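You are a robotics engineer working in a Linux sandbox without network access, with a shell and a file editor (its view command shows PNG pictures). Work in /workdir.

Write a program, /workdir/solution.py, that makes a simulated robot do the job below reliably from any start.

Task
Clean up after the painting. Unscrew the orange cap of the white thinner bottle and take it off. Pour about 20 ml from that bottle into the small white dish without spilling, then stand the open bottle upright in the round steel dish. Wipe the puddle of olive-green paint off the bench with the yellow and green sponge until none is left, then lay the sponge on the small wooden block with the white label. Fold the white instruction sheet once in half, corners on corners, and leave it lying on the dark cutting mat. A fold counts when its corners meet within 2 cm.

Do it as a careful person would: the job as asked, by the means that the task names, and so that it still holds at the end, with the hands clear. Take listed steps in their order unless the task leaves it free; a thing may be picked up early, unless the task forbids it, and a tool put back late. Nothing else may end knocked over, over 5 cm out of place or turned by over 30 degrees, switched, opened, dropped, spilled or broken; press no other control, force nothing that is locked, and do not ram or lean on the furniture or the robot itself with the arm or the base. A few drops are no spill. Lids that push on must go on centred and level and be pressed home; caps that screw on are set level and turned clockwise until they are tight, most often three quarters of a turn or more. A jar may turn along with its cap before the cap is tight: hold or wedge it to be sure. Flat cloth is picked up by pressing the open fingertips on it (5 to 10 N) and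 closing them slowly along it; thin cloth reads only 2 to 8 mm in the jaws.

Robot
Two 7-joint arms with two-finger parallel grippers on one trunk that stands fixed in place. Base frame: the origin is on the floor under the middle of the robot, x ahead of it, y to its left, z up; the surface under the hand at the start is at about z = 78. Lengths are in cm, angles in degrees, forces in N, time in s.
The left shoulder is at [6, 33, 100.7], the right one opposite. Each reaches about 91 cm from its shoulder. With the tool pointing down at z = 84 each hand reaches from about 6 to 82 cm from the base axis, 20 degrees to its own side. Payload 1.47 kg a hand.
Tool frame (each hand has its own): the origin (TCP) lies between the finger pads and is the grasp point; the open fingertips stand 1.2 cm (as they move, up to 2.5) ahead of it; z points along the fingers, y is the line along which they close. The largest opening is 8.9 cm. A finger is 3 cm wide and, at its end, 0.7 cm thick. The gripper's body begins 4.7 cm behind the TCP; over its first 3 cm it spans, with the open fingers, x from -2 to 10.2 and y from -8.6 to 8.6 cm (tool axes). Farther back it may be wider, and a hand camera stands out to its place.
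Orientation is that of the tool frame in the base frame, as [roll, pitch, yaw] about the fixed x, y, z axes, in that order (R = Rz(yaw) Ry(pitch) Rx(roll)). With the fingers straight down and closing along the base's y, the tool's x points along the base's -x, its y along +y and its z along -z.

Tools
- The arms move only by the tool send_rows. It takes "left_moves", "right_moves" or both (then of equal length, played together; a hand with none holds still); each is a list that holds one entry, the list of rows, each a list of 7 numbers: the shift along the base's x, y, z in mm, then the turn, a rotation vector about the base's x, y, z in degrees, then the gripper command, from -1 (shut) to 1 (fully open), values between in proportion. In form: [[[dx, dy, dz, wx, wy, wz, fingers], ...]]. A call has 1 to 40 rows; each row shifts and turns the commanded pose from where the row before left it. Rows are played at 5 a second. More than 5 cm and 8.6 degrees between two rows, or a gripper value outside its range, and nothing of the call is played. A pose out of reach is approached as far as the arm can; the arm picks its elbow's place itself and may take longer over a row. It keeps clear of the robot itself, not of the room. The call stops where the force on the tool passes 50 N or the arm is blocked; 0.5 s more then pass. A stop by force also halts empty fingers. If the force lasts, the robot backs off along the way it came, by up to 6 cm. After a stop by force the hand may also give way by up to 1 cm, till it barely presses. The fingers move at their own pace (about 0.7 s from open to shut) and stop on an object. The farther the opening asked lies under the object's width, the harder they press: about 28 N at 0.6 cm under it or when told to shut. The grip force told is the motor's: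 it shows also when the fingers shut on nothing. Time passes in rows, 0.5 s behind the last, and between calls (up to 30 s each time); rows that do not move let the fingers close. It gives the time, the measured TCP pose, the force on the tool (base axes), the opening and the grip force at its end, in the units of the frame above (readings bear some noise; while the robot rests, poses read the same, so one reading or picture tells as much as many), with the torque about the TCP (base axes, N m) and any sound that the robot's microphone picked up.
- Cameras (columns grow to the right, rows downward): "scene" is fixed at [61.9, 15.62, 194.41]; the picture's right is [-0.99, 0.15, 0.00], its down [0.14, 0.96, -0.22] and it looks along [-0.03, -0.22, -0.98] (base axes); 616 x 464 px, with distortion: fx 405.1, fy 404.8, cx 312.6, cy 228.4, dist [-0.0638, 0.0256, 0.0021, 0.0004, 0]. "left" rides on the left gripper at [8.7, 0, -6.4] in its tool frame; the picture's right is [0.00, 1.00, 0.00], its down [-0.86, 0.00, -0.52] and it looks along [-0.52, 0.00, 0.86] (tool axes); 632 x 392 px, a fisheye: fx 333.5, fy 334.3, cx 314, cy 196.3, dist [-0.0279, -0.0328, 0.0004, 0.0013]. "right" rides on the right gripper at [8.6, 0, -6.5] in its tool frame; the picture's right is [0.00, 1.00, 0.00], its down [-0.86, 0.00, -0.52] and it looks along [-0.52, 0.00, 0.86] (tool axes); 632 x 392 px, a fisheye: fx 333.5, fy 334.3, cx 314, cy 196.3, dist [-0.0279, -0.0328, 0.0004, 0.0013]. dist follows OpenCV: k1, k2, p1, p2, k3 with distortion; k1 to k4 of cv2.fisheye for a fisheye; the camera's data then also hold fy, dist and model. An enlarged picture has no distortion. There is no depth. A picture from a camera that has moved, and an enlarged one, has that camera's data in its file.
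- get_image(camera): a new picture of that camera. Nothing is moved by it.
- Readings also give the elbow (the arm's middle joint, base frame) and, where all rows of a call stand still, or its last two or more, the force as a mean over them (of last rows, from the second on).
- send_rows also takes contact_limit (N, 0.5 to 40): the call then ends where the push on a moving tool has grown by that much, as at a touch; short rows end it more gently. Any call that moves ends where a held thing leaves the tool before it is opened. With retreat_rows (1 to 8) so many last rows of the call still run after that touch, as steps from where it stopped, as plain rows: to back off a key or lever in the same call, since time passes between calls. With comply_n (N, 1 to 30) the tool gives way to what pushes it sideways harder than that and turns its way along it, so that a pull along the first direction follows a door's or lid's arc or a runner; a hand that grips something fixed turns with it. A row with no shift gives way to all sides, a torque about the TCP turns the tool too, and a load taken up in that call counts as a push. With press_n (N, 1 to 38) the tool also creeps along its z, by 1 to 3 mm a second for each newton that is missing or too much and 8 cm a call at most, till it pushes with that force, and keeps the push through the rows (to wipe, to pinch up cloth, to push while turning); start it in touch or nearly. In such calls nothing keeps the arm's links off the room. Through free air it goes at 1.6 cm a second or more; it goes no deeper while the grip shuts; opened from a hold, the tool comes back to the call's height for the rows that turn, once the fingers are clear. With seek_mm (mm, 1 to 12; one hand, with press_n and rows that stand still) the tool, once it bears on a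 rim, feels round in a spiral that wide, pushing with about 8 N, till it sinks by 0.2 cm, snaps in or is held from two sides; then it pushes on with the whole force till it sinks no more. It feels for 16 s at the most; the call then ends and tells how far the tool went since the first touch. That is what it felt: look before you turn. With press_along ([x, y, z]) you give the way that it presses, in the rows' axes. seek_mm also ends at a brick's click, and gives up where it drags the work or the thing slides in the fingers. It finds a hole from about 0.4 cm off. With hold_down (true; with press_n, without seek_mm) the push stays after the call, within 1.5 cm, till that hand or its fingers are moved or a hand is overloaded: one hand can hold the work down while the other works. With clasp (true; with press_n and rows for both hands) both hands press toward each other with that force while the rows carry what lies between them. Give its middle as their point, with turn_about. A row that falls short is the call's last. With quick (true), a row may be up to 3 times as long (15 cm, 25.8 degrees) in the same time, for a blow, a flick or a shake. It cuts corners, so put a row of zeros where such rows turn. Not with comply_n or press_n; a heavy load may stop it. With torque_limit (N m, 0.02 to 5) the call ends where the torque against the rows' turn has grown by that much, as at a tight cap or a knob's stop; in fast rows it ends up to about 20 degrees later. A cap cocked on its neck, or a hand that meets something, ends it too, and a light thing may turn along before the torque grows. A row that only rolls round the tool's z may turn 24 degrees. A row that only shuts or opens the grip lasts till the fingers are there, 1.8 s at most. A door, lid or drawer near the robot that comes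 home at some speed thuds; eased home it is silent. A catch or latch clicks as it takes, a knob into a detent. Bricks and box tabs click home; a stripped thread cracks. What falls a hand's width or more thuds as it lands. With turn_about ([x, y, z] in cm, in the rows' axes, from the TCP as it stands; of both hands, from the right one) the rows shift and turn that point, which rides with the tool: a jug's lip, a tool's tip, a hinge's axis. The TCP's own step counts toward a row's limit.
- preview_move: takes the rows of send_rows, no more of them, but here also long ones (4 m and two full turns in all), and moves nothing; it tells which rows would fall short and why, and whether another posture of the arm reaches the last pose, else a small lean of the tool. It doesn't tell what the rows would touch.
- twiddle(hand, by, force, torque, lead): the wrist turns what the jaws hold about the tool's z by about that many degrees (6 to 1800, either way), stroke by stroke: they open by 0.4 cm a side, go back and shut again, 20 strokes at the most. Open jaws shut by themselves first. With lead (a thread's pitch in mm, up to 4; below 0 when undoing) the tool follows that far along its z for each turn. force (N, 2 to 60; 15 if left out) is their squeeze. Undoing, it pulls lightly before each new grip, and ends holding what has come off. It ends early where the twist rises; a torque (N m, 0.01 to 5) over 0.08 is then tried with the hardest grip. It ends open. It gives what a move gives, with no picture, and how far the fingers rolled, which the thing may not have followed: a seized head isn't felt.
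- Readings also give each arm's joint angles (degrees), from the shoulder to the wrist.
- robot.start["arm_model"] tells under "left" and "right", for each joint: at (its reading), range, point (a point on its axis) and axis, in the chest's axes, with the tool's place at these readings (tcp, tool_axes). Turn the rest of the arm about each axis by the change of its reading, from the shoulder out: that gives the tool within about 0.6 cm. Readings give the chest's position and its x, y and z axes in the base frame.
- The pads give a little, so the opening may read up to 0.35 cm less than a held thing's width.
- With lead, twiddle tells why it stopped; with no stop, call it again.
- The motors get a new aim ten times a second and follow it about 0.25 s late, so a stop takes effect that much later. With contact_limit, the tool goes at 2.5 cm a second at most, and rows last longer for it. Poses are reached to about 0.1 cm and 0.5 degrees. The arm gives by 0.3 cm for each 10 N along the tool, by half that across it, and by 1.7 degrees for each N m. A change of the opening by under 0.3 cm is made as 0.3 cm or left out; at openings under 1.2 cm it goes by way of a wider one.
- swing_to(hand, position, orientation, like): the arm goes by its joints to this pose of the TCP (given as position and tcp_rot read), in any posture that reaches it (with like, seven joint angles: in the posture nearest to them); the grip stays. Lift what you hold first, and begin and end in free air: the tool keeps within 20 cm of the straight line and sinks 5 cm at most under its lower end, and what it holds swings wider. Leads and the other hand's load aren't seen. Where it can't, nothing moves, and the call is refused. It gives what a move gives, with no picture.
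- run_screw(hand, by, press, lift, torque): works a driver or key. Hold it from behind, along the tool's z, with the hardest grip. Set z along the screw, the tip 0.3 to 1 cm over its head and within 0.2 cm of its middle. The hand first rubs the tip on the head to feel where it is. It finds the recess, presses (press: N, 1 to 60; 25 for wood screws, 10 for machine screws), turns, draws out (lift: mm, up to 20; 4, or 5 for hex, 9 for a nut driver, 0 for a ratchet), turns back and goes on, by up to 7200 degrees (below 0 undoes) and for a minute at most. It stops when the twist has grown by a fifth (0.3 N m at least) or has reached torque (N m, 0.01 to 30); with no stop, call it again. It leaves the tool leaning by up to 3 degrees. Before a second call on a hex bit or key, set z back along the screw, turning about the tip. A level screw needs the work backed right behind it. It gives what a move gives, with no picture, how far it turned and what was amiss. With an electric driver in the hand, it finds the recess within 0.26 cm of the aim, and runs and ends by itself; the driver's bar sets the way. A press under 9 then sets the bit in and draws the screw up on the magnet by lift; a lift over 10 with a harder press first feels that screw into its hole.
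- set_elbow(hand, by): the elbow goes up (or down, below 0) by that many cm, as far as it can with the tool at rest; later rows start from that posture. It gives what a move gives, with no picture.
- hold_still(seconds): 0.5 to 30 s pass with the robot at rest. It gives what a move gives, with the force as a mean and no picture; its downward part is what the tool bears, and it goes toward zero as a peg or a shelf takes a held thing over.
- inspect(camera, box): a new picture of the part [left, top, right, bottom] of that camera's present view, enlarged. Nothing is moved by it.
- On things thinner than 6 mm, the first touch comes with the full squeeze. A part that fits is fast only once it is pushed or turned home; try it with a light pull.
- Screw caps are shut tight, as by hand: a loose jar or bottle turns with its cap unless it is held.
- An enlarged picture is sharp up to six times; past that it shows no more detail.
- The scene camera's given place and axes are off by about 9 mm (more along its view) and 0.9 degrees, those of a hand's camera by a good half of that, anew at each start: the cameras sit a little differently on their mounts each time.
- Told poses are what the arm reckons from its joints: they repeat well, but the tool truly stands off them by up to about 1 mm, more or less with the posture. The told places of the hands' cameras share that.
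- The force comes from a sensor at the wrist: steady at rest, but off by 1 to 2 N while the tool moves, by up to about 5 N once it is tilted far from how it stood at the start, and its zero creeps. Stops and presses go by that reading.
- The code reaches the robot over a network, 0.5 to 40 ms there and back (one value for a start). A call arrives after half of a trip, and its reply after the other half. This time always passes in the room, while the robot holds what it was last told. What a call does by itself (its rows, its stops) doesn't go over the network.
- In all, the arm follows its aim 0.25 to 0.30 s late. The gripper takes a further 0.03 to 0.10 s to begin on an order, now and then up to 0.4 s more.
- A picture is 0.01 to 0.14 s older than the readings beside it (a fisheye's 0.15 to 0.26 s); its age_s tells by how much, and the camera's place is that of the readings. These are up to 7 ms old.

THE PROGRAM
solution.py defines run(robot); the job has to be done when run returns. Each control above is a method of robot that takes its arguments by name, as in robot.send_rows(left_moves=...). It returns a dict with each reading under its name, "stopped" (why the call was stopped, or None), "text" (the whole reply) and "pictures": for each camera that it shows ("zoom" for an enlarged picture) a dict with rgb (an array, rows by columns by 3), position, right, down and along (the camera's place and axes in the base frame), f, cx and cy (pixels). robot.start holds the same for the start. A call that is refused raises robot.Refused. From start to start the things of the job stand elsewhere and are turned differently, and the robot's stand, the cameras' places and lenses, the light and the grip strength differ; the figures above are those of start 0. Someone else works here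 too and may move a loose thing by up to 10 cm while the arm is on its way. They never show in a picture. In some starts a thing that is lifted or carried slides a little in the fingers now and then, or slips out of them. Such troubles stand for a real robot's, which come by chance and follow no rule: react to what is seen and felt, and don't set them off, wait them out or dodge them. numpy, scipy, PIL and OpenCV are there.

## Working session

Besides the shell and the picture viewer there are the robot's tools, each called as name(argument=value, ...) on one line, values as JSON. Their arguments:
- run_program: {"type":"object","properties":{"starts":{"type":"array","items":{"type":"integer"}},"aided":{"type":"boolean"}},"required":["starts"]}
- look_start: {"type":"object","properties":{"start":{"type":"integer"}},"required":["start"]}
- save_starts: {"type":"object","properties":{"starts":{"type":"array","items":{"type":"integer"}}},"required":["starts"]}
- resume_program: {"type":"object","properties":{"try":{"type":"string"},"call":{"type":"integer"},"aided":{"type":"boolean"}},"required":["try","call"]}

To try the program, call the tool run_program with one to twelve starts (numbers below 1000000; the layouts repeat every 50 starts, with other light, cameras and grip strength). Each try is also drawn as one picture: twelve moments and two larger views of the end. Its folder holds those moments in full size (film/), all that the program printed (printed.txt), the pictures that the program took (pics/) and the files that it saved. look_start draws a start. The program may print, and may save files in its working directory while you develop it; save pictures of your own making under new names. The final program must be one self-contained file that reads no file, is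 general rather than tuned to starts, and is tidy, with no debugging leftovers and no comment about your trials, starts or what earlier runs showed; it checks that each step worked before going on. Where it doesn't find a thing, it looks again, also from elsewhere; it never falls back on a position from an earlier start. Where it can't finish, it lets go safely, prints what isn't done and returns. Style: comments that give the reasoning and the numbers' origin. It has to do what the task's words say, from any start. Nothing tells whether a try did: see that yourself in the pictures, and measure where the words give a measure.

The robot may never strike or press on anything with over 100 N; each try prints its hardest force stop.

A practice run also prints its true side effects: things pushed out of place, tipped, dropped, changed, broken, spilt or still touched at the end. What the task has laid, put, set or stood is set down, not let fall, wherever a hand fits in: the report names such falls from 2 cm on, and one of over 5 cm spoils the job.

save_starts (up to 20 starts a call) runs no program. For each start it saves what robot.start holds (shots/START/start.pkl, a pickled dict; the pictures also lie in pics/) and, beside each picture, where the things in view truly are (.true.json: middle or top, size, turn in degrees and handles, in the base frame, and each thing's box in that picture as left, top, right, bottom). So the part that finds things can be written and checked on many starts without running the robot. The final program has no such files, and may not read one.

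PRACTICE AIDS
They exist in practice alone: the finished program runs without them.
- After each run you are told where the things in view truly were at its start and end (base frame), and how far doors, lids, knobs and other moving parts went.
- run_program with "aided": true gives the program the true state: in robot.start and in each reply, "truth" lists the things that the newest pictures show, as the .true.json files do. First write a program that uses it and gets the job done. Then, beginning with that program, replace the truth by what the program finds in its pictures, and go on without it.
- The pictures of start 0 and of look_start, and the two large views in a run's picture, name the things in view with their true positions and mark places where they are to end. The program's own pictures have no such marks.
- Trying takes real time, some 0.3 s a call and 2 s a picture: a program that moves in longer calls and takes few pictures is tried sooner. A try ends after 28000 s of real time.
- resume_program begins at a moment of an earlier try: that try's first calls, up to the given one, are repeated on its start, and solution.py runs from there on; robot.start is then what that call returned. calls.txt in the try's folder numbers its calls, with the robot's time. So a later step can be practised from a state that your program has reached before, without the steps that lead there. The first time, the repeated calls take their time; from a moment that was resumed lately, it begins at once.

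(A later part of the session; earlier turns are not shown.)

run_program(starts=[4015,2020,2025,6034,7030,3031,5003,35,37,38,39,4018], aided=true)

```text
start 4015: the program ran to its end; ended at 795 s after 410 calls; force stops 0; side effects: none; picture: runs/043_start4015/film.png
truly, at the start (base frame, cm): thinner bottle middle [47.0, -34.1, 83.8], turned -37.0 degrees; white mixing dish middle [32.2, -14.9, 79.1], turned -79.0 degrees; dish top [35.1, 36.5, 79.4], turned -103.0 degrees; sponge middle [30.9, 15.4, 79.6]; wooden display base middle [35.1, -28.8, 78.9], turned -2.0 degrees; instruction sheet middle [65.7, -2.5, 78.3], its own corners [[50.2, 6.8, 78.0], [51.7, -13.9, 78.0], [81.1, -11.8, 78.3], [79.6, 8.9, 78.4]], 100% lying open; cutting mat top [75.3, -1.2, 78.3], turned -90.0 degrees; thinner cap middle [47.0, -34.1, 89.2], turned -37.0 degrees; timer dial middle [57.5, -38.5, 82.8], turned to 0.0 degrees (shut 0.0, open 355.0); kitchen timer middle [57.5, -38.5, 79.7], turned -90.0 degrees; black computer mouse middle [63.0, -26.9, 80.1], turned -87.0 degrees; left mouse button middle [65.3, -25.0, 81.0], turned to -0.0 degrees (shut 0.0, open 2.0); right mouse button middle [65.6, -28.5, 81.0], turned to -0.0 degrees (shut 0.0, open 2.0); steel parts dish middle [35.1, 36.5, 80.1], turned -103.0 degrees
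truly, at the end (base frame, cm): thinner bottle middle [34.8, 36.5, 85.2], turned -75.0 degrees; white mixing dish middle [32.7, -14.5, 79.1], turned -95.0 degrees; dish top [35.1, 36.5, 79.4], turned -103.0 degrees; sponge middle [36.0, -27.7, 81.2]; wooden display base middle [36.2, -28.6, 78.9], turned -5.0 degrees; instruction sheet middle [71.9, -4.7, 78.6], its own corners [[78.0, 6.3, 78.5], [79.8, -14.4, 78.4], [79.9, -14.5, 78.3], [78.2, 6.2, 78.4]], 52% lying open; cutting mat top [75.3, -1.2, 78.3], turned -90.0 degrees; thinner cap middle [42.4, 50.0, 78.7], turned -24.0 degrees; steel parts dish middle [35.1, 36.5, 80.1], turned -103.0 degrees; timer dial middle [57.5, -38.5, 82.8], turned to 0.0 degrees (shut 0.0, open 355.0); wooden stirrer middle [55.7, 55.5, 78.1], turned -88.0 degrees; kitchen timer middle [57.5, -38.5, 79.7], turned -90.0 degrees; yellow paint brush middle [59.2, 54.0, 78.2], turned -96.0 degrees; pencil middle [60.0, -62.5, 78.4], turned -2.0 degrees; tweezer leg middle [53.7, -70.9, 78.4], turned to -0.0 degrees (shut 0.0, open 6.0); steel tweezers middle [54.3, -71.7, 78.4], turned -90.0 degrees
truly, parts that move: timer dial turns from 0 (shut) to 355 (open) degrees: 0 at the start, 0 to 0 on the way, 0 at the end; left mouse button turns from 0 (shut) to 2 (open) degrees: -0 at the start, -0 to -0 on the way, -0 at the end; right mouse button turns from 0 (shut) to 2 (open) degrees: -0 at the start, -0 to -0 on the way, -0 at the end; lamp head turns from -25 (shut) to 45 (open) degrees: 0 at the start, 0 to 0 on the way, 0 at the end; scroll wheel turns from 0 (shut) to 360 (open) degrees: 0 at the start, 0 to 0 on the way, 0 at the end; tweezer leg turns from 0 (shut) to 6 (open) degrees: -0 at the start, -0 to -0 on the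 way, -0 at the end; nipper handle turns from 0 (shut) to 18 (open) degrees: -0 at the start, -0 to -0 on the way, -0 at the end
The job is done. real 3140

start 2020: the program ran to its end; ended at 825 s after 405 calls; force stops 1, the hardest at 62 N; side effects: thinner tipped; picture: runs/043_start2020/film.png
truly, at the start (base frame, cm): thinner bottle middle [26.7, -17.4, 83.8], turned -39.0 degrees; white mixing dish middle [26.4, 4.2, 79.1], turned -12.0 degrees; dish top [31.5, 45.0, 79.4], turned -66.0 degrees; sponge middle [28.8, 19.9, 79.6]; wooden display base middle [37.8, -35.7, 78.9], turned -86.0 degrees; instruction sheet middle [65.7, 7.5, 78.3], its own corners [[50.2, 16.8, 78.0], [51.7, -3.9, 78.0], [81.1, -1.8, 78.3], [79.7, 18.9, 78.4]], 100% lying open; cutting mat top [75.3, 8.8, 78.3], turned -90.0 degrees; thinner cap middle [26.7, -17.4, 89.2], turned -39.0 degrees; timer dial middle [57.5, -28.5, 82.8], turned to 0.0 degrees (shut 0.0, open 355.0); kitchen timer middle [57.5, -28.5, 79.7], turned -90.0 degrees; black computer mouse middle [63.0, -16.9, 80.1], turned -87.0 degrees; left mouse button middle [65.3, -15.0, 81.0], turned to -0.0 degrees (shut 0.0, open 2.0); right mouse button middle [65.6, -18.5, 81.0], turned to -0.0 degrees (shut 0.0, open 2.0); steel parts dish middle [31.5, 45.0, 80.1], turned -66.0 degrees
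truly, at the end (base frame, cm): thinner bottle middle [28.9, -0.7, 80.1], turned 5.0 degrees; white mixing dish middle [24.1, 4.5, 79.1], turned -8.0 degrees; dish top [31.5, 45.0, 79.4], turned -66.0 degrees; sponge middle [37.8, -35.8, 81.3]; wooden display base middle [37.8, -35.7, 78.9], turned -86.0 degrees; instruction sheet middle [72.1, 5.6, 78.5], its own corners [[78.3, 16.6, 78.4], [80.1, -4.1, 78.4], [80.1, -4.1, 78.3], [78.3, 16.6, 78.3]], 52% lying open; cutting mat top [75.3, 8.8, 78.3], turned -90.0 degrees; steel parts dish middle [31.5, 45.0, 80.1], turned -66.0 degrees; thinner cap middle [45.0, 45.0, 78.7], turned 95.0 degrees; tweezer leg middle [53.7, -60.9, 78.4], turned to -0.0 degrees (shut 0.0, open 6.0); steel tweezers middle [54.3, -61.7, 78.4], turned -90.0 degrees; pencil middle [60.0, -52.5, 78.4], turned -2.0 degrees; wooden stirrer middle [55.7, 65.5, 78.1], turned -88.0 degrees; timer dial middle [57.5, -28.5, 82.8], turned to 0.0 degrees (shut 0.0, open 355.0); yellow paint brush middle [59.2, 64.0, 78.2], turned -96.0 degrees; kitchen timer middle [57.5, -28.5, 79.7], turned -90.0 degrees
truly, parts that move: timer dial turns from 0 (shut) to 355 (open) degrees: 0 at the start, 0 to 0 on the way, 0 at the end; left mouse button turns from 0 (shut) to 2 (open) degrees: -0 at the start, -0 to -0 on the way, -0 at the end; right mouse button turns from 0 (shut) to 2 (open) degrees: -0 at the start, -0 to -0 on the way, -0 at the end; scroll wheel turns from 0 (shut) to 360 (open) degrees: 0 at the start, 0 to 0 on the way, 0 at the end; tweezer leg turns from 0 (shut) to 6 (open) degrees: -0 at the start, -0 to -0 on the way, -0 at the end; nipper handle turns from 0 (shut) to 18 (open) degrees: -0 at the start, -0 to -0 on the way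, -0 at the end
Not done: standing the bottle in the steel dish (the left hand can't get to [ 6. 39. 97.]); wiping up the paint (about 0.2 square cm of paint are left) real 4260

start 2025: the program ran to its end; ended at 750 s after 409 calls; force stops 0; side effects: none; picture: runs/043_start2025/film.png
truly, at the start (base frame, cm): thinner bottle middle [43.3, -33.3, 83.8], turned 146.0 degrees; white mixing dish middle [28.0, 5.6, 79.1], turned -171.0 degrees; dish top [36.6, 36.2, 79.4], turned -136.0 degrees; sponge middle [39.6, 21.6, 79.6]; wooden display base middle [29.1, -27.9, 78.9], turned 92.0 degrees; instruction sheet middle [65.7, 2.5, 78.3], its own corners [[50.2, 11.8, 78.0], [51.7, -8.9, 78.0], [81.1, -6.8, 78.3], [79.6, 13.9, 78.4]], 100% lying open; cutting mat top [75.3, 3.8, 78.3], turned -90.0 degrees; thinner cap middle [43.3, -33.3, 89.2], turned 146.0 degrees; timer dial middle [57.5, -33.5, 82.8], turned to 0.0 degrees (shut 0.0, open 355.0); steel parts dish middle [36.6, 36.2, 80.1], turned -136.0 degrees; curved black tubing middle [65.0, 18.8, 78.4]; kitchen timer middle [57.5, -33.5, 79.7], turned -90.0 degrees; black computer mouse middle [63.0, -21.9, 80.1], turned -87.0 degrees; left mouse button middle [65.3, -20.0, 81.0], turned to -0.0 degrees (shut 0.0, open 2.0); right mouse button middle [65.6, -23.5, 81.0], turned to -0.0 degrees (shut 0.0, open 2.0); narrow sprue middle [69.8, 25.7, 78.7], turned -90.0 degrees
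truly, at the end (base frame, cm): thinner bottle middle [36.3, 36.2, 85.2], turned 54.0 degrees; white mixing dish middle [28.0, 5.6, 79.1], turned -171.0 degrees; dish top [36.6, 36.2, 79.4], turned -136.0 degrees; sponge middle [29.0, -27.9, 81.3]; wooden display base middle [29.1, -27.9, 78.9], turned 92.0 degrees; instruction sheet middle [70.2, 4.3, 78.9], its own corners [[81.5, 9.9, 79.0], [71.2, -8.1, 78.3], [71.1, -8.3, 78.3], [81.6, 9.6, 79.0]], 52% lying open; cutting mat top [75.3, 3.8, 78.3], turned -90.0 degrees; thinner cap middle [42.0, 52.3, 78.7], turned 84.0 degrees; steel parts dish middle [36.6, 36.2, 80.1], turned -136.0 degrees; timer dial middle [57.5, -33.5, 82.8], turned to 0.0 degrees (shut 0.0, open 355.0); wooden stirrer middle [55.7, 60.5, 78.1], turned -88.0 degrees; tweezer leg middle [53.7, -65.9, 78.4], turned to -0.0 degrees (shut 0.0, open 6.0); steel tweezers middle [54.3, -66.7, 78.4], turned -90.0 degrees; pencil middle [60.0, -57.5, 78.4], turned -2.0 degrees; yellow paint brush middle [59.2, 59.0, 78.2], turned -96.0 degrees; kitchen timer middle [57.5, -33.5, 79.7], turned -90.0 degrees
truly, parts that move: timer dial turns from 0 (shut) to 355 (open) degrees: 0 at the start, 0 to 0 on the way, 0 at the end; left mouse button turns from 0 (shut) to 2 (open) degrees: -0 at the start, -0 to -0 on the way, -0 at the end; right mouse button turns from 0 (shut) to 2 (open) degrees: -0 at the start, -0 to -0 on the way, -0 at the end; scroll wheel turns from 0 (shut) to 360 (open) degrees: 0 at the start, 0 to 0 on the way, 0 at the end; tweezer leg turns from 0 (shut) to 6 (open) degrees: -0 at the start, -0 to -0 on the way, -0 at the end; nipper handle turns from 0 (shut) to 18 (open) degrees: -0 at the start, -0 to -0 on the way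, -0 at the end
Not done: folding the sheet (the folded sheet's corners don't meet) real 3063

start 6034: the program ran to its end; ended at 411 s after 239 calls; force stops 0; side effects: sponge was laid on the spill, not wiped over it; picture: runs/043_start6034/film.png
truly, at the start (base frame, cm): thinner bottle middle [35.6, -38.9, 83.8], turned -121.0 degrees; white mixing dish middle [40.0, -9.9, 79.1], turned -90.0 degrees; dish top [43.6, 32.2, 79.4], turned -89.0 degrees; sponge middle [23.7, 20.2, 79.6]; wooden display base middle [24.3, -7.0, 78.9], turned 89.0 degrees; instruction sheet middle [60.7, 2.5, 78.3], its own corners [[45.2, 11.8, 78.0], [46.7, -8.9, 78.0], [76.1, -6.8, 78.3], [74.6, 13.9, 78.4]], 100% lying open; cutting mat top [70.3, 3.8, 78.3], turned -90.0 degrees; thinner cap middle [35.6, -38.9, 89.2], turned -121.0 degrees; timer dial middle [52.5, -33.5, 82.8], turned to 0.0 degrees (shut 0.0, open 355.0); kitchen timer middle [52.5, -33.5, 79.7], turned -90.0 degrees; steel parts dish middle [43.6, 32.2, 80.1], turned -89.0 degrees; black computer mouse middle [58.0, -21.9, 80.1], turned -87.0 degrees; right mouse button middle [60.6, -23.5, 81.0], turned to -0.0 degrees (shut 0.0, open 2.0); left mouse button middle [60.3, -20.0, 81.0], turned to -0.0 degrees (shut 0.0, open 2.0); narrow sprue middle [64.8, 25.7, 78.7], turned -90.0 degrees
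truly, at the end (base frame, cm): thinner bottle middle [43.4, 32.2, 85.2], turned 148.0 degrees; white mixing dish middle [40.0, -9.9, 79.1], turned -90.0 degrees; sponge middle [23.7, 20.2, 79.6]; wooden display base middle [24.3, -7.0, 78.9], turned 89.0 degrees; instruction sheet middle [67.3, 0.7, 78.6], its own corners [[73.4, 11.7, 78.7], [75.3, -9.0, 78.4], [75.4, -9.0, 78.3], [73.4, 11.7, 78.4]], 51% lying open; cutting mat top [70.3, 3.8, 78.3], turned -90.0 degrees; thinner cap middle [38.5, 48.0, 78.7], turned 180.0 degrees; steel parts dish middle [43.6, 32.2, 80.1], turned -89.0 degrees; timer dial middle [52.5, -33.5, 82.8], turned to 0.0 degrees (shut 0.0, open 355.0); wooden stirrer middle [50.7, 60.5, 78.1], turned -88.0 degrees; lamp head middle [69.0, 46.8, 117.3], turned to 0.0 degrees (shut -25.0, open 45.0); tweezer leg middle [48.7, -65.9, 78.4], turned to -0.0 degrees (shut 0.0, open 6.0); pencil middle [55.0, -57.5, 78.4], turned -2.0 degrees; steel tweezers middle [49.3, -66.7, 78.4], turned -90.0 degrees; yellow paint brush middle [54.2, 59.0, 78.2], turned -96.0 degrees; kitchen timer middle [52.5, -33.5, 79.7], turned -90.0 degrees
truly, parts that move: timer dial turns from 0 (shut) to 355 (open) degrees: 0 at the start, 0 to 0 on the way, 0 at the end; right mouse button turns from 0 (shut) to 2 (open) degrees: -0 at the start, -0 to -0 on the way, -0 at the end; left mouse button turns from 0 (shut) to 2 (open) degrees: -0 at the start, -0 to -0 on the way, -0 at the end; lamp head turns from -25 (shut) to 45 (open) degrees: 0 at the start, 0 to 0 on the way, 0 at the end; scroll wheel turns from 0 (shut) to 360 (open) degrees: 0 at the start, 0 to 0 on the way, 0 at the end; tweezer leg turns from 0 (shut) to 6 (open) degrees: -0 at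 the start, -0 to -0 on the way, -0 at the end; nipper handle turns from 0 (shut) to 18 (open) degrees: -0 at the start, -0 to -0 on the way, -0 at the end
Not done: wiping up the paint (the right hand can't get to [24. 20. 92.]); laying the sponge on the block (the right hand can't get to [24. 20. 92.]) real 1655

start 7030: the program ran to its end; ended at 470 s after 212 calls; force stops 0; side effects: none; picture: runs/043_start7030/film.png
truly, at the start (base frame, cm): thinner bottle middle [47.1, -37.5, 83.8], turned 133.0 degrees; white mixing dish middle [41.4, -11.1, 79.1], turned 176.0 degrees; dish top [37.6, 32.4, 79.4], turned 118.0 degrees; sponge middle [44.5, 13.7, 79.6]; wooden display base middle [28.8, -32.6, 78.9], turned 110.0 degrees; instruction sheet middle [65.7, -2.5, 78.3], its own corners [[50.2, 6.8, 78.0], [51.7, -13.9, 78.0], [81.1, -11.8, 78.3], [79.6, 8.9, 78.4]], 100% lying open; cutting mat top [75.3, -1.2, 78.3], turned -90.0 degrees; thinner cap middle [47.1, -37.5, 89.2], turned 133.0 degrees; timer dial middle [57.5, -38.5, 82.8], turned to 0.0 degrees (shut 0.0, open 355.0); kitchen timer middle [57.5, -38.5, 79.7], turned -90.0 degrees; black computer mouse middle [63.0, -26.9, 80.1], turned -87.0 degrees; right mouse button middle [65.6, -28.5, 81.0], turned to -0.0 degrees (shut 0.0, open 2.0); left mouse button middle [65.3, -25.0, 81.0], turned to -0.0 degrees (shut 0.0, open 2.0); steel parts dish middle [37.6, 32.4, 80.1], turned 118.0 degrees; curved black tubing middle [65.0, 13.8, 78.4]
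truly, at the end (base frame, cm): thinner bottle middle [49.8, -55.5, 83.8], turned 89.0 degrees; white mixing dish middle [41.4, -11.1, 79.1], turned 176.0 degrees; dish top [37.6, 32.4, 79.4], turned 118.0 degrees; sponge middle [28.8, -32.6, 81.3]; wooden display base middle [28.8, -32.6, 78.9], turned 110.0 degrees; instruction sheet middle [71.8, -4.7, 78.5], its own corners [[78.0, 6.3, 78.4], [79.8, -14.4, 78.5], [79.9, -14.4, 78.3], [78.1, 6.3, 78.3]], 52% lying open; cutting mat top [75.3, -1.2, 78.3], turned -90.0 degrees; thinner cap middle [49.8, -55.5, 89.5], turned 29.0 degrees; steel parts dish middle [37.6, 32.4, 80.1], turned 118.0 degrees; timer dial middle [57.5, -38.5, 82.8], turned to 0.0 degrees (shut 0.0, open 355.0); wooden stirrer middle [55.7, 55.5, 78.1], turned -88.0 degrees; kitchen timer middle [57.5, -38.5, 79.7], turned -90.0 degrees; yellow paint brush middle [59.2, 54.0, 78.2], turned -96.0 degrees; pencil middle [60.0, -62.5, 78.4], turned -2.0 degrees; tweezer leg middle [53.7, -70.9, 78.4], turned to -0.0 degrees (shut 0.0, open 6.0); steel tweezers middle [54.3, -71.7, 78.4], turned -90.0 degrees
truly, parts that move: timer dial turns from 0 (shut) to 355 (open) degrees: 0 at the start, 0 to 0 on the way, 0 at the end; right mouse button turns from 0 (shut) to 2 (open) degrees: -0 at the start, -0 to -0 on the way, -0 at the end; left mouse button turns from 0 (shut) to 2 (open) degrees: -0 at the start, -0 to -0 on the way, -0 at the end; lamp head turns from -25 (shut) to 45 (open) degrees: 0 at the start, 0 to 0 on the way, 0 at the end; scroll wheel turns from 0 (shut) to 360 (open) degrees: 0 at the start, 0 to 0 on the way, 0 at the end; tweezer leg turns from 0 (shut) to 6 (open) degrees: -0 at the start, -0 to -0 on the way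, -0 at the end; nipper handle turns from 0 (shut) to 18 (open) degrees: -0 at the start, -0 to -0 on the way, -0 at the end
Not done: opening the bottle, and so pouring and standing it in the steel dish (injected: the cap is stuck) real 2220

start 3031: the program ran to its end; ended at 430 s after 222 calls; force stops 0; side effects: thinner tipped; thinner was dropped, not set down; picture: runs/043_start3031/film.png
truly, at the start (base frame, cm): thinner bottle middle [44.8, -22.9, 83.8], turned 98.0 degrees; white mixing dish middle [34.8, -14.0, 79.1], turned 21.0 degrees; dish top [43.5, 43.3, 79.4], turned 41.0 degrees; sponge middle [27.8, 34.4, 79.6]; wooden display base middle [33.7, -43.3, 78.9], turned 67.0 degrees; instruction sheet middle [65.7, -2.5, 78.3], its own corners [[50.2, 6.8, 78.0], [51.7, -13.9, 78.0], [81.1, -11.8, 78.3], [79.6, 8.9, 78.4]], 100% lying open; cutting mat top [75.3, -1.2, 78.3], turned -90.0 degrees; thinner cap middle [44.8, -22.9, 89.2], turned 98.0 degrees; narrow sprue middle [69.8, 20.7, 78.7], turned -90.0 degrees; steel parts dish middle [43.5, 43.3, 80.1], turned 41.0 degrees; timer dial middle [57.5, -38.5, 82.8], turned to 0.0 degrees (shut 0.0, open 355.0); black rubber tyre middle [78.6, 12.2, 79.0]; black computer mouse middle [63.0, -26.9, 80.1], turned -87.0 degrees; left mouse button middle [65.3, -25.0, 81.0], turned to -0.0 degrees (shut 0.0, open 2.0); kitchen timer middle [57.5, -38.5, 79.7], turned -90.0 degrees; lamp head middle [74.0, 41.8, 117.3], turned to 0.0 degrees (shut -25.0, open 45.0)
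truly, at the end (base frame, cm): thinner bottle middle [55.4, -15.4, 80.2], turned -64.0 degrees; white mixing dish middle [34.8, -14.0, 79.1], turned 21.0 degrees; dish top [43.5, 43.3, 79.4], turned 41.0 degrees; sponge middle [33.8, -43.4, 81.3]; wooden display base middle [33.7, -43.3, 78.9], turned 67.0 degrees; instruction sheet middle [85.2, -4.1, 82.1], its own corners [[76.3, 5.8, 78.3], [77.9, -14.2, 78.3], [83.5, -15.8, 79.1], [80.8, 4.8, 79.0]], 51% lying open; cutting mat top [75.3, -1.2, 78.3], turned -90.0 degrees; steel parts dish middle [43.5, 43.3, 80.1], turned 41.0 degrees; timer dial middle [57.5, -38.5, 82.8], turned to 0.0 degrees (shut 0.0, open 355.0); wooden stirrer middle [55.7, 55.5, 78.1], turned -88.0 degrees; kitchen timer middle [57.5, -38.5, 79.7], turned -90.0 degrees; yellow paint brush middle [59.2, 54.1, 78.2], turned -96.0 degrees; pencil middle [60.0, -62.5, 78.4], turned -2.0 degrees; tweezer leg middle [53.7, -70.9, 78.4], turned to -0.0 degrees (shut 0.0, open 6.0); steel tweezers middle [54.3, -71.7, 78.4], turned -90.0 degrees; lamp head middle [74.0, 41.8, 117.3], turned to 0.0 degrees (shut -25.0, open 45.0)
truly, parts that move: timer dial turns from 0 (shut) to 355 (open) degrees: 0 at the start, 0 to 0 on the way, 0 at the end; left mouse button turns from 0 (shut) to 2 (open) degrees: -0 at the start, -0 to -0 on the way, -0 at the end; lamp head turns from -25 (shut) to 45 (open) degrees: 0 at the start, 0 to 0 on the way, 0 at the end; right mouse button turns from 0 (shut) to 2 (open) degrees: -0 at the start, -0 to -0 on the way, -0 at the end; scroll wheel turns from 0 (shut) to 360 (open) degrees: 0 at the start, 0 to 0 on the way, 0 at the end; tweezer leg turns from 0 (shut) to 6 (open) degrees: -0 at the start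, -0 to -0 on the way, -0 at the end; nipper handle turns from 0 (shut) to 18 (open) degrees: -0 at the start, -0 to -0 on the way, -0 at the end
Not done: opening the bottle, and so pouring and standing it in the steel dish (the cap can't be found); folding the sheet (the left hand can't get to [ 63.  -7. 108.]) real 1860

start 5003: the program ran to its end; ended at 605 s after 304 calls; force stops 0; side effects: none; picture: runs/043_start5003/film.png
truly, at the start (base frame, cm): thinner bottle middle [42.1, -16.5, 83.8], turned 103.0 degrees; white mixing dish middle [32.4, -26.8, 79.1], turned 88.0 degrees; dish top [40.2, 48.5, 79.4], turned 20.0 degrees; sponge middle [44.1, 17.4, 79.6]; wooden display base middle [35.6, -43.0, 78.9], turned -57.0 degrees; instruction sheet middle [65.7, 2.5, 78.3], its own corners [[50.2, 11.8, 78.0], [51.7, -8.9, 78.0], [81.1, -6.8, 78.3], [79.6, 13.9, 78.4]], 100% lying open; cutting mat top [75.3, 3.8, 78.3], turned -90.0 degrees; thinner cap middle [42.1, -16.5, 89.2], turned 103.0 degrees; timer dial middle [57.5, -33.5, 82.8], turned to 0.0 degrees (shut 0.0, open 355.0); kitchen timer middle [57.5, -33.5, 79.7], turned -90.0 degrees; black computer mouse middle [63.0, -21.9, 80.1], turned -87.0 degrees; curved black tubing middle [65.0, 18.8, 78.4]; right mouse button middle [65.6, -23.5, 81.0], turned to -0.0 degrees (shut 0.0, open 2.0); left mouse button middle [65.3, -20.0, 81.0], turned to -0.0 degrees (shut 0.0, open 2.0); narrow sprue middle [69.8, 25.7, 78.7], turned -90.0 degrees; black rubber tyre middle [78.7, 17.2, 79.0]
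truly, at the end (base frame, cm): thinner bottle middle [39.9, 48.4, 85.2], turned 21.0 degrees; white mixing dish middle [32.4, -26.8, 79.1], turned 88.0 degrees; dish top [40.2, 48.5, 79.4], turned 20.0 degrees; sponge middle [35.4, -43.1, 81.3]; wooden display base middle [35.6, -43.0, 78.9], turned -57.0 degrees; instruction sheet middle [71.8, 0.4, 78.6], its own corners [[78.1, 11.3, 78.6], [79.6, -9.4, 78.4], [79.8, -9.4, 78.3], [78.3, 11.3, 78.4]], 52% lying open; cutting mat top [75.3, 3.8, 78.3], turned -90.0 degrees; steel parts dish middle [40.2, 48.5, 80.1], turned 20.0 degrees; thinner cap middle [40.4, 35.5, 78.7], turned 102.0 degrees; timer dial middle [57.5, -33.5, 82.8], turned to 0.0 degrees (shut 0.0, open 355.0); wooden stirrer middle [55.7, 60.5, 78.1], turned -88.0 degrees; tweezer leg middle [53.7, -65.9, 78.4], turned to -0.0 degrees (shut 0.0, open 6.0); steel tweezers middle [54.3, -66.7, 78.4], turned -90.0 degrees; pencil middle [60.0, -57.5, 78.4], turned -2.0 degrees; yellow paint brush middle [59.2, 59.0, 78.2], turned -96.0 degrees; kitchen timer middle [57.5, -33.5, 79.7], turned -90.0 degrees
truly, parts that move: timer dial turns from 0 (shut) to 355 (open) degrees: 0 at the start, 0 to 0 on the way, 0 at the end; right mouse button turns from 0 (shut) to 2 (open) degrees: -0 at the start, -0 to -0 on the way, -0 at the end; left mouse button turns from 0 (shut) to 2 (open) degrees: -0 at the start, -0 to -0 on the way, -0 at the end; nipper handle turns from 0 (shut) to 18 (open) degrees: -0 at the start, -0 to -0 on the way, -0 at the end; lamp head turns from -25 (shut) to 45 (open) degrees: 0 at the start, 0 to 0 on the way, 0 at the end; scroll wheel turns from 0 (shut) to 360 (open) degrees: 0 at the start, 0 to 0 on the way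, 0 at the end; tweezer leg turns from 0 (shut) to 6 (open) degrees: -0 at the start, -0 to -0 on the way, -0 at the end
The job is done. real 2518

start 35: the program ran to its end; ended at 532 s after 272 calls; force stops 0; side effects: none; picture: runs/043_start35/film.png
truly, at the start (base frame, cm): thinner bottle middle [45.2, 0.2, 83.8], turned -107.0 degrees; white mixing dish middle [31.6, -1.2, 79.1], turned -31.0 degrees; dish top [38.2, 48.9, 79.4], turned 31.0 degrees; sponge middle [40.8, 31.3, 79.6]; wooden display base middle [28.0, -27.8, 78.9], turned -1.0 degrees; instruction sheet middle [65.7, 7.5, 78.3], its own corners [[50.2, 16.8, 78.0], [51.7, -3.9, 78.0], [81.1, -1.8, 78.3], [79.7, 18.9, 78.4]], 100% lying open; cutting mat top [75.3, 8.8, 78.3], turned -90.0 degrees; thinner cap middle [45.2, 0.2, 89.2], turned -107.0 degrees; left mouse button middle [65.3, -15.0, 81.0], turned to -0.0 degrees (shut 0.0, open 2.0); black computer mouse middle [63.0, -16.9, 80.1], turned -87.0 degrees; timer dial middle [57.5, -28.5, 82.8], turned to 0.0 degrees (shut 0.0, open 355.0); right mouse button middle [65.6, -18.5, 81.0], turned to -0.0 degrees (shut 0.0, open 2.0); kitchen timer middle [57.5, -28.5, 79.7], turned -90.0 degrees; curved black tubing middle [65.0, 23.8, 78.4]; blue sprue nippers middle [75.9, -13.1, 78.7], turned -90.0 degrees; steel parts dish middle [38.2, 48.9, 80.1], turned 31.0 degrees
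truly, at the end (base frame, cm): thinner bottle middle [37.7, 48.9, 85.2], turned 152.0 degrees; white mixing dish middle [31.6, -1.2, 79.1], turned -31.0 degrees; sponge middle [28.1, -27.9, 81.3]; wooden display base middle [28.0, -27.8, 78.9], turned -1.0 degrees; instruction sheet middle [71.8, 5.4, 78.6], its own corners [[78.1, 16.3, 78.5], [79.7, -4.4, 78.4], [79.7, -4.6, 78.3], [78.3, 16.2, 78.3]], 52% lying open; cutting mat top [75.3, 8.8, 78.3], turned -90.0 degrees; steel parts dish middle [38.2, 48.9, 80.1], turned 31.0 degrees; thinner cap middle [51.5, 46.5, 78.7], turned 146.0 degrees; tweezer leg middle [53.7, -60.9, 78.4], turned to -0.0 degrees (shut 0.0, open 6.0); steel tweezers middle [54.3, -61.7, 78.4], turned -90.0 degrees; pencil middle [60.0, -52.5, 78.4], turned -2.0 degrees; wooden stirrer middle [55.7, 65.5, 78.1], turned -88.0 degrees; timer dial middle [57.5, -28.5, 82.8], turned to 0.0 degrees (shut 0.0, open 355.0); lamp head middle [74.0, 51.8, 117.3], turned to 0.0 degrees (shut -25.0, open 45.0); yellow paint brush middle [59.2, 64.0, 78.2], turned -96.0 degrees; kitchen timer middle [57.5, -28.5, 79.7], turned -90.0 degrees
truly, parts that move: left mouse button turns from 0 (shut) to 2 (open) degrees: -0 at the start, -0 to -0 on the way, -0 at the end; timer dial turns from 0 (shut) to 355 (open) degrees: 0 at the start, 0 to 0 on the way, 0 at the end; right mouse button turns from 0 (shut) to 2 (open) degrees: -0 at the start, -0 to -0 on the way, -0 at the end; nipper handle turns from 0 (shut) to 18 (open) degrees: -0 at the start, -0 to -0 on the way, -0 at the end; lamp head turns from -25 (shut) to 45 (open) degrees: 0 at the start, 0 to 0 on the way, 0 at the end; scroll wheel turns from 0 (shut) to 360 (open) degrees: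 0 at the start, 0 to 0 on the way, 0 at the end; tweezer leg turns from 0 (shut) to 6 (open) degrees: -0 at the start, -0 to -0 on the way, -0 at the end
The job is done. real 2358

start 37: the program ran to its end; ended at 581 s after 299 calls; force stops 0; side effects: none; picture: runs/043_start37/film.png
truly, at the start (base frame, cm): thinner bottle middle [47.8, -27.9, 83.8], turned 53.0 degrees; white mixing dish middle [28.9, -4.2, 79.1], turned -168.0 degrees; dish top [28.1, 36.7, 79.4], turned -112.0 degrees; sponge middle [47.8, 36.7, 79.6]; wooden display base middle [34.4, -28.1, 78.9], turned -153.0 degrees; instruction sheet middle [65.7, 2.5, 78.3], its own corners [[50.2, 11.8, 78.0], [51.7, -8.9, 78.0], [81.1, -6.8, 78.3], [79.6, 13.9, 78.4]], 100% lying open; cutting mat top [75.3, 3.8, 78.3], turned -90.0 degrees; thinner cap middle [47.8, -27.9, 89.2], turned 53.0 degrees; timer dial middle [57.5, -33.5, 82.8], turned to 0.0 degrees (shut 0.0, open 355.0); steel parts dish middle [28.1, 36.7, 80.1], turned -112.0 degrees; kitchen timer middle [57.5, -33.5, 79.7], turned -90.0 degrees; black computer mouse middle [63.0, -21.9, 80.1], turned -87.0 degrees; left mouse button middle [65.3, -20.0, 81.0], turned to -0.0 degrees (shut 0.0, open 2.0); right mouse button middle [65.6, -23.5, 81.0], turned to -0.0 degrees (shut 0.0, open 2.0)
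truly, at the end (base frame, cm): thinner bottle middle [27.8, 36.9, 85.2], turned -24.0 degrees; white mixing dish middle [28.9, -4.2, 79.1], turned -168.0 degrees; dish top [28.1, 36.7, 79.4], turned -112.0 degrees; sponge middle [34.4, -28.2, 81.3]; wooden display base middle [34.4, -28.1, 78.9], turned -153.0 degrees; instruction sheet middle [72.1, 0.3, 78.7], its own corners [[78.5, 11.0, 78.7], [79.9, -9.7, 78.9], [80.1, -9.6, 78.3], [78.5, 11.2, 78.4]], 52% lying open; cutting mat top [75.3, 3.8, 78.3], turned -90.0 degrees; thinner cap middle [39.2, 46.8, 78.7], turned -8.0 degrees; steel parts dish middle [28.1, 36.7, 80.1], turned -112.0 degrees; timer dial middle [57.5, -33.5, 82.8], turned to 0.0 degrees (shut 0.0, open 355.0); wooden stirrer middle [55.7, 60.5, 78.1], turned -88.0 degrees; tweezer leg middle [53.7, -65.9, 78.4], turned to -0.0 degrees (shut 0.0, open 6.0); steel tweezers middle [54.3, -66.7, 78.4], turned -90.0 degrees; pencil middle [60.0, -57.5, 78.4], turned -2.0 degrees; yellow paint brush middle [59.2, 59.1, 78.2], turned -96.0 degrees; kitchen timer middle [57.5, -33.5, 79.7], turned -90.0 degrees
truly, parts that move: timer dial turns from 0 (shut) to 355 (open) degrees: 0 at the start, 0 to 0 on the way, 0 at the end; left mouse button turns from 0 (shut) to 2 (open) degrees: -0 at the start, -0 to -0 on the way, -0 at the end; right mouse button turns from 0 (shut) to 2 (open) degrees: -0 at the start, -0 to -0 on the way, -0 at the end; lamp head turns from -25 (shut) to 45 (open) degrees: 0 at the start, 0 to 0 on the way, 0 at the end; scroll wheel turns from 0 (shut) to 360 (open) degrees: 0 at the start, 0 to 0 on the way, 0 at the end; tweezer leg turns from 0 (shut) to 6 (open) degrees: -0 at the start, -0 to -0 on the way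, -0 at the end; nipper handle turns from 0 (shut) to 18 (open) degrees: -0 at the start, -0 to -0 on the way, -0 at the end
The job is done. real 2374

start 38: the program ran to its end; ended at 553 s after 279 calls; force stops 0; side effects: none; picture: runs/043_start38/film.png
truly, at the start (base frame, cm): thinner bottle middle [47.8, -27.1, 83.8], turned 87.0 degrees; white mixing dish middle [41.6, -8.6, 79.1], turned -1.0 degrees; dish top [48.5, 37.9, 79.4], turned 0.0 degrees; sponge middle [27.3, 26.0, 79.6]; wooden display base middle [32.7, -38.8, 78.9], turned -7.0 degrees; instruction sheet middle [65.7, -2.5, 78.3], its own corners [[50.2, 6.8, 78.0], [51.7, -13.9, 78.0], [81.1, -11.8, 78.3], [79.6, 8.9, 78.4]], 100% lying open; cutting mat top [75.3, -1.2, 78.3], turned -90.0 degrees; thinner cap middle [47.8, -27.1, 89.2], turned 87.0 degrees; steel parts dish middle [48.5, 37.9, 80.1], turned 0.0 degrees; timer dial middle [57.5, -38.5, 82.8], turned to 0.0 degrees (shut 0.0, open 355.0); black computer mouse middle [63.0, -26.9, 80.1], turned -87.0 degrees; left mouse button middle [65.3, -25.0, 81.0], turned to -0.0 degrees (shut 0.0, open 2.0); kitchen timer middle [57.5, -38.5, 79.7], turned -90.0 degrees; right mouse button middle [65.6, -28.5, 81.0], turned to -0.0 degrees (shut 0.0, open 2.0)
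truly, at the end (base frame, cm): thinner bottle middle [48.1, 38.1, 85.2], turned -11.0 degrees; white mixing dish middle [41.6, -8.6, 79.1], turned -1.0 degrees; dish top [48.5, 37.9, 79.4], turned 0.0 degrees; sponge middle [32.8, -38.9, 81.3]; wooden display base middle [32.7, -38.8, 78.9], turned -7.0 degrees; instruction sheet middle [73.0, -4.2, 78.5], its own corners [[79.3, 6.6, 78.8], [80.7, -14.0, 79.3], [81.0, -13.9, 78.3], [79.4, 6.8, 78.4]], 52% lying open; cutting mat top [75.3, -1.2, 78.3], turned -90.0 degrees; thinner cap middle [37.3, 46.5, 78.7], turned 13.0 degrees; steel parts dish middle [48.5, 37.9, 80.1], turned 0.0 degrees; timer dial middle [57.5, -38.5, 82.8], turned to 0.0 degrees (shut 0.0, open 355.0); wooden stirrer middle [55.7, 55.5, 78.1], turned -88.0 degrees; kitchen timer middle [57.5, -38.5, 79.7], turned -90.0 degrees; yellow paint brush middle [59.2, 54.1, 78.2], turned -96.0 degrees; pencil middle [60.0, -62.5, 78.4], turned -2.0 degrees; tweezer leg middle [53.7, -70.9, 78.4], turned to -0.0 degrees (shut 0.0, open 6.0); steel tweezers middle [54.3, -71.7, 78.4], turned -90.0 degrees
truly, parts that move: timer dial turns from 0 (shut) to 355 (open) degrees: 0 at the start, 0 to 0 on the way, 0 at the end; left mouse button turns from 0 (shut) to 2 (open) degrees: -0 at the start, -0 to -0 on the way, -0 at the end; right mouse button turns from 0 (shut) to 2 (open) degrees: -0 at the start, -0 to -0 on the way, -0 at the end; lamp head turns from -25 (shut) to 45 (open) degrees: 0 at the start, 0 to 0 on the way, 0 at the end; scroll wheel turns from 0 (shut) to 360 (open) degrees: 0 at the start, 0 to 0 on the way, 0 at the end; tweezer leg turns from 0 (shut) to 6 (open) degrees: -0 at the start, -0 to -0 on the way, -0 at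 the end; nipper handle turns from 0 (shut) to 18 (open) degrees: -0 at the start, -0 to -0 on the way, -0 at the end
The job is done. real 2449

start 39: the program ran to its end; ended at 655 s after 322 calls; force stops 0; side effects: none; picture: runs/043_start39/film.png
truly, at the start (base frame, cm): thinner bottle middle [42.6, -30.7, 83.8], turned -123.0 degrees; white mixing dish middle [30.8, -7.9, 79.1], turned -96.0 degrees; dish top [43.3, 39.7, 79.4], turned -40.0 degrees; sponge middle [28.8, 27.6, 79.6]; wooden display base middle [27.1, -37.1, 78.9], turned -78.0 degrees; instruction sheet middle [60.7, 2.5, 78.3], its own corners [[45.2, 11.8, 78.0], [46.7, -8.9, 78.0], [76.1, -6.8, 78.3], [74.6, 13.9, 78.4]], 100% lying open; cutting mat top [70.3, 3.8, 78.3], turned -90.0 degrees; thinner cap middle [42.6, -30.7, 89.2], turned -123.0 degrees; timer dial middle [52.5, -33.5, 82.8], turned to 0.0 degrees (shut 0.0, open 355.0); kitchen timer middle [52.5, -33.5, 79.7], turned -90.0 degrees; black computer mouse middle [58.0, -21.9, 80.1], turned -87.0 degrees; left mouse button middle [60.3, -20.0, 81.0], turned to -0.0 degrees (shut 0.0, open 2.0); right mouse button middle [60.6, -23.5, 81.0], turned to -0.0 degrees (shut 0.0, open 2.0); curved black tubing middle [60.0, 18.9, 78.4]; steel parts dish middle [43.3, 39.7, 80.1], turned -40.0 degrees
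truly, at the end (base frame, cm): thinner bottle middle [42.7, 39.9, 85.2], turned 158.0 degrees; white mixing dish middle [30.8, -7.9, 79.1], turned -96.0 degrees; dish top [43.3, 39.7, 79.4], turned -40.0 degrees; sponge middle [27.0, -37.1, 81.3]; wooden display base middle [27.1, -37.1, 78.9], turned -77.0 degrees; instruction sheet middle [67.5, 0.8, 78.5], its own corners [[74.3, 11.5, 78.4], [74.9, -9.2, 78.4], [74.9, -9.6, 78.3], [74.7, 11.2, 78.3]], 52% lying open; cutting mat top [70.3, 3.8, 78.3], turned -90.0 degrees; thinner cap middle [33.1, 50.1, 78.7], turned 177.0 degrees; steel parts dish middle [43.3, 39.7, 80.1], turned -40.0 degrees; timer dial middle [52.5, -33.5, 82.8], turned to 0.0 degrees (shut 0.0, open 355.0); wooden stirrer middle [50.7, 60.5, 78.1], turned -88.0 degrees; lamp head middle [69.0, 46.8, 117.3], turned to 0.0 degrees (shut -25.0, open 45.0); tweezer leg middle [48.7, -65.9, 78.4], turned to -0.0 degrees (shut 0.0, open 6.0); pencil middle [55.0, -57.5, 78.4], turned -2.0 degrees; steel tweezers middle [49.3, -66.7, 78.4], turned -90.0 degrees; yellow paint brush middle [54.2, 59.1, 78.2], turned -96.0 degrees
truly, parts that move: timer dial turns from 0 (shut) to 355 (open) degrees: 0 at the start, 0 to 0 on the way, 0 at the end; left mouse button turns from 0 (shut) to 2 (open) degrees: -0 at the start, -0 to -0 on the way, -0 at the end; right mouse button turns from 0 (shut) to 2 (open) degrees: -0 at the start, -0 to -0 on the way, -0 at the end; lamp head turns from -25 (shut) to 45 (open) degrees: 0 at the start, 0 to 0 on the way, 0 at the end; scroll wheel turns from 0 (shut) to 360 (open) degrees: 0 at the start, 0 to 0 on the way, 0 at the end; tweezer leg turns from 0 (shut) to 6 (open) degrees: -0 at the start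, -0 to -0 on the way, -0 at the end; nipper handle turns from 0 (shut) to 18 (open) degrees: -0 at the start, -0 to -0 on the way, -0 at the end
The job is done. real 2685

start 4018: the program ran to its end; ended at 765 s after 429 calls; force stops 0; side effects: thinner/cap was dropped, not set down; sponge was dropped, not set down; picture: runs/043_start4018/film.png
truly, at the start (base frame, cm): thinner bottle middle [36.2, -8.7, 83.8], turned -162.0 degrees; white mixing dish middle [26.8, -1.4, 79.1], turned -44.0 degrees; dish top [33.4, 20.3, 79.4], turned 164.0 degrees; sponge middle [31.5, 37.7, 79.6]; wooden display base middle [43.2, -37.8, 78.9], turned 113.0 degrees; instruction sheet middle [65.7, 2.5, 78.3], its own corners [[50.2, 11.8, 78.0], [51.7, -8.9, 78.0], [81.1, -6.8, 78.3], [79.6, 13.9, 78.4]], 100% lying open; cutting mat top [75.3, 3.8, 78.3], turned -90.0 degrees; thinner cap middle [36.2, -8.7, 89.2], turned -162.0 degrees; steel parts dish middle [33.4, 20.3, 80.1], turned 164.0 degrees; timer dial middle [57.5, -33.5, 82.8], turned to 0.0 degrees (shut 0.0, open 355.0); kitchen timer middle [57.5, -33.5, 79.7], turned -90.0 degrees; black computer mouse middle [63.0, -21.9, 80.1], turned -87.0 degrees; left mouse button middle [65.3, -20.0, 81.0], turned to -0.0 degrees (shut 0.0, open 2.0); right mouse button middle [65.6, -23.5, 81.0], turned to -0.0 degrees (shut 0.0, open 2.0); narrow sprue middle [69.8, 25.7, 78.7], turned -90.0 degrees; lamp head middle [74.0, 46.8, 117.3], turned to 0.0 degrees (shut -25.0, open 45.0)
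truly, at the end (base frame, cm): thinner bottle middle [33.8, 19.8, 85.2], turned 52.0 degrees; white mixing dish middle [26.8, -1.4, 79.1], turned -44.0 degrees; dish top [33.4, 20.3, 79.4], turned 164.0 degrees; sponge middle [43.7, -37.5, 81.3]; wooden display base middle [42.9, -36.7, 78.9], turned 113.0 degrees; instruction sheet middle [71.8, 0.5, 78.6], its own corners [[78.0, 11.5, 78.5], [79.6, -9.3, 78.4], [79.8, -9.3, 78.3], [78.3, 11.4, 78.4]], 52% lying open; cutting mat top [75.3, 3.8, 78.3], turned -90.0 degrees; thinner cap middle [42.5, 46.9, 78.7], turned 126.0 degrees; timer dial middle [57.5, -33.5, 82.8], turned to 0.0 degrees (shut 0.0, open 355.0); wooden stirrer middle [55.7, 60.5, 78.1], turned -88.0 degrees; tweezer leg middle [53.7, -65.9, 78.4], turned to -0.0 degrees (shut 0.0, open 6.0); steel tweezers middle [54.3, -66.7, 78.4], turned -90.0 degrees; pencil middle [60.0, -57.5, 78.4], turned -2.0 degrees; yellow paint brush middle [59.2, 59.0, 78.2], turned -96.0 degrees; kitchen timer middle [57.5, -33.5, 79.7], turned -90.0 degrees; lamp head middle [74.0, 46.8, 117.3], turned to 0.0 degrees (shut -25.0, open 45.0)
truly, parts that move: timer dial turns from 0 (shut) to 355 (open) degrees: 0 at the start, 0 to 0 on the way, 0 at the end; left mouse button turns from 0 (shut) to 2 (open) degrees: -0 at the start, -0 to -0 on the way, -0 at the end; right mouse button turns from 0 (shut) to 2 (open) degrees: -0 at the start, -0 to -0 on the way, -0 at the end; lamp head turns from -25 (shut) to 45 (open) degrees: 0 at the start, 0 to 0 on the way, 0 at the end; scroll wheel turns from 0 (shut) to 360 (open) degrees: 0 at the start, 0 to 0 on the way, 0 at the end; tweezer leg turns from 0 (shut) to 6 (open) degrees: -0 at the start, -0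 to -0 on the way, -0 at the end; nipper handle turns from 0 (shut) to 18 (open) degrees: -0 at the start, -0 to -0 on the way, -0 at the end
Not done: wiping up the paint (about 0.0 square cm of paint are left) real 2914
```

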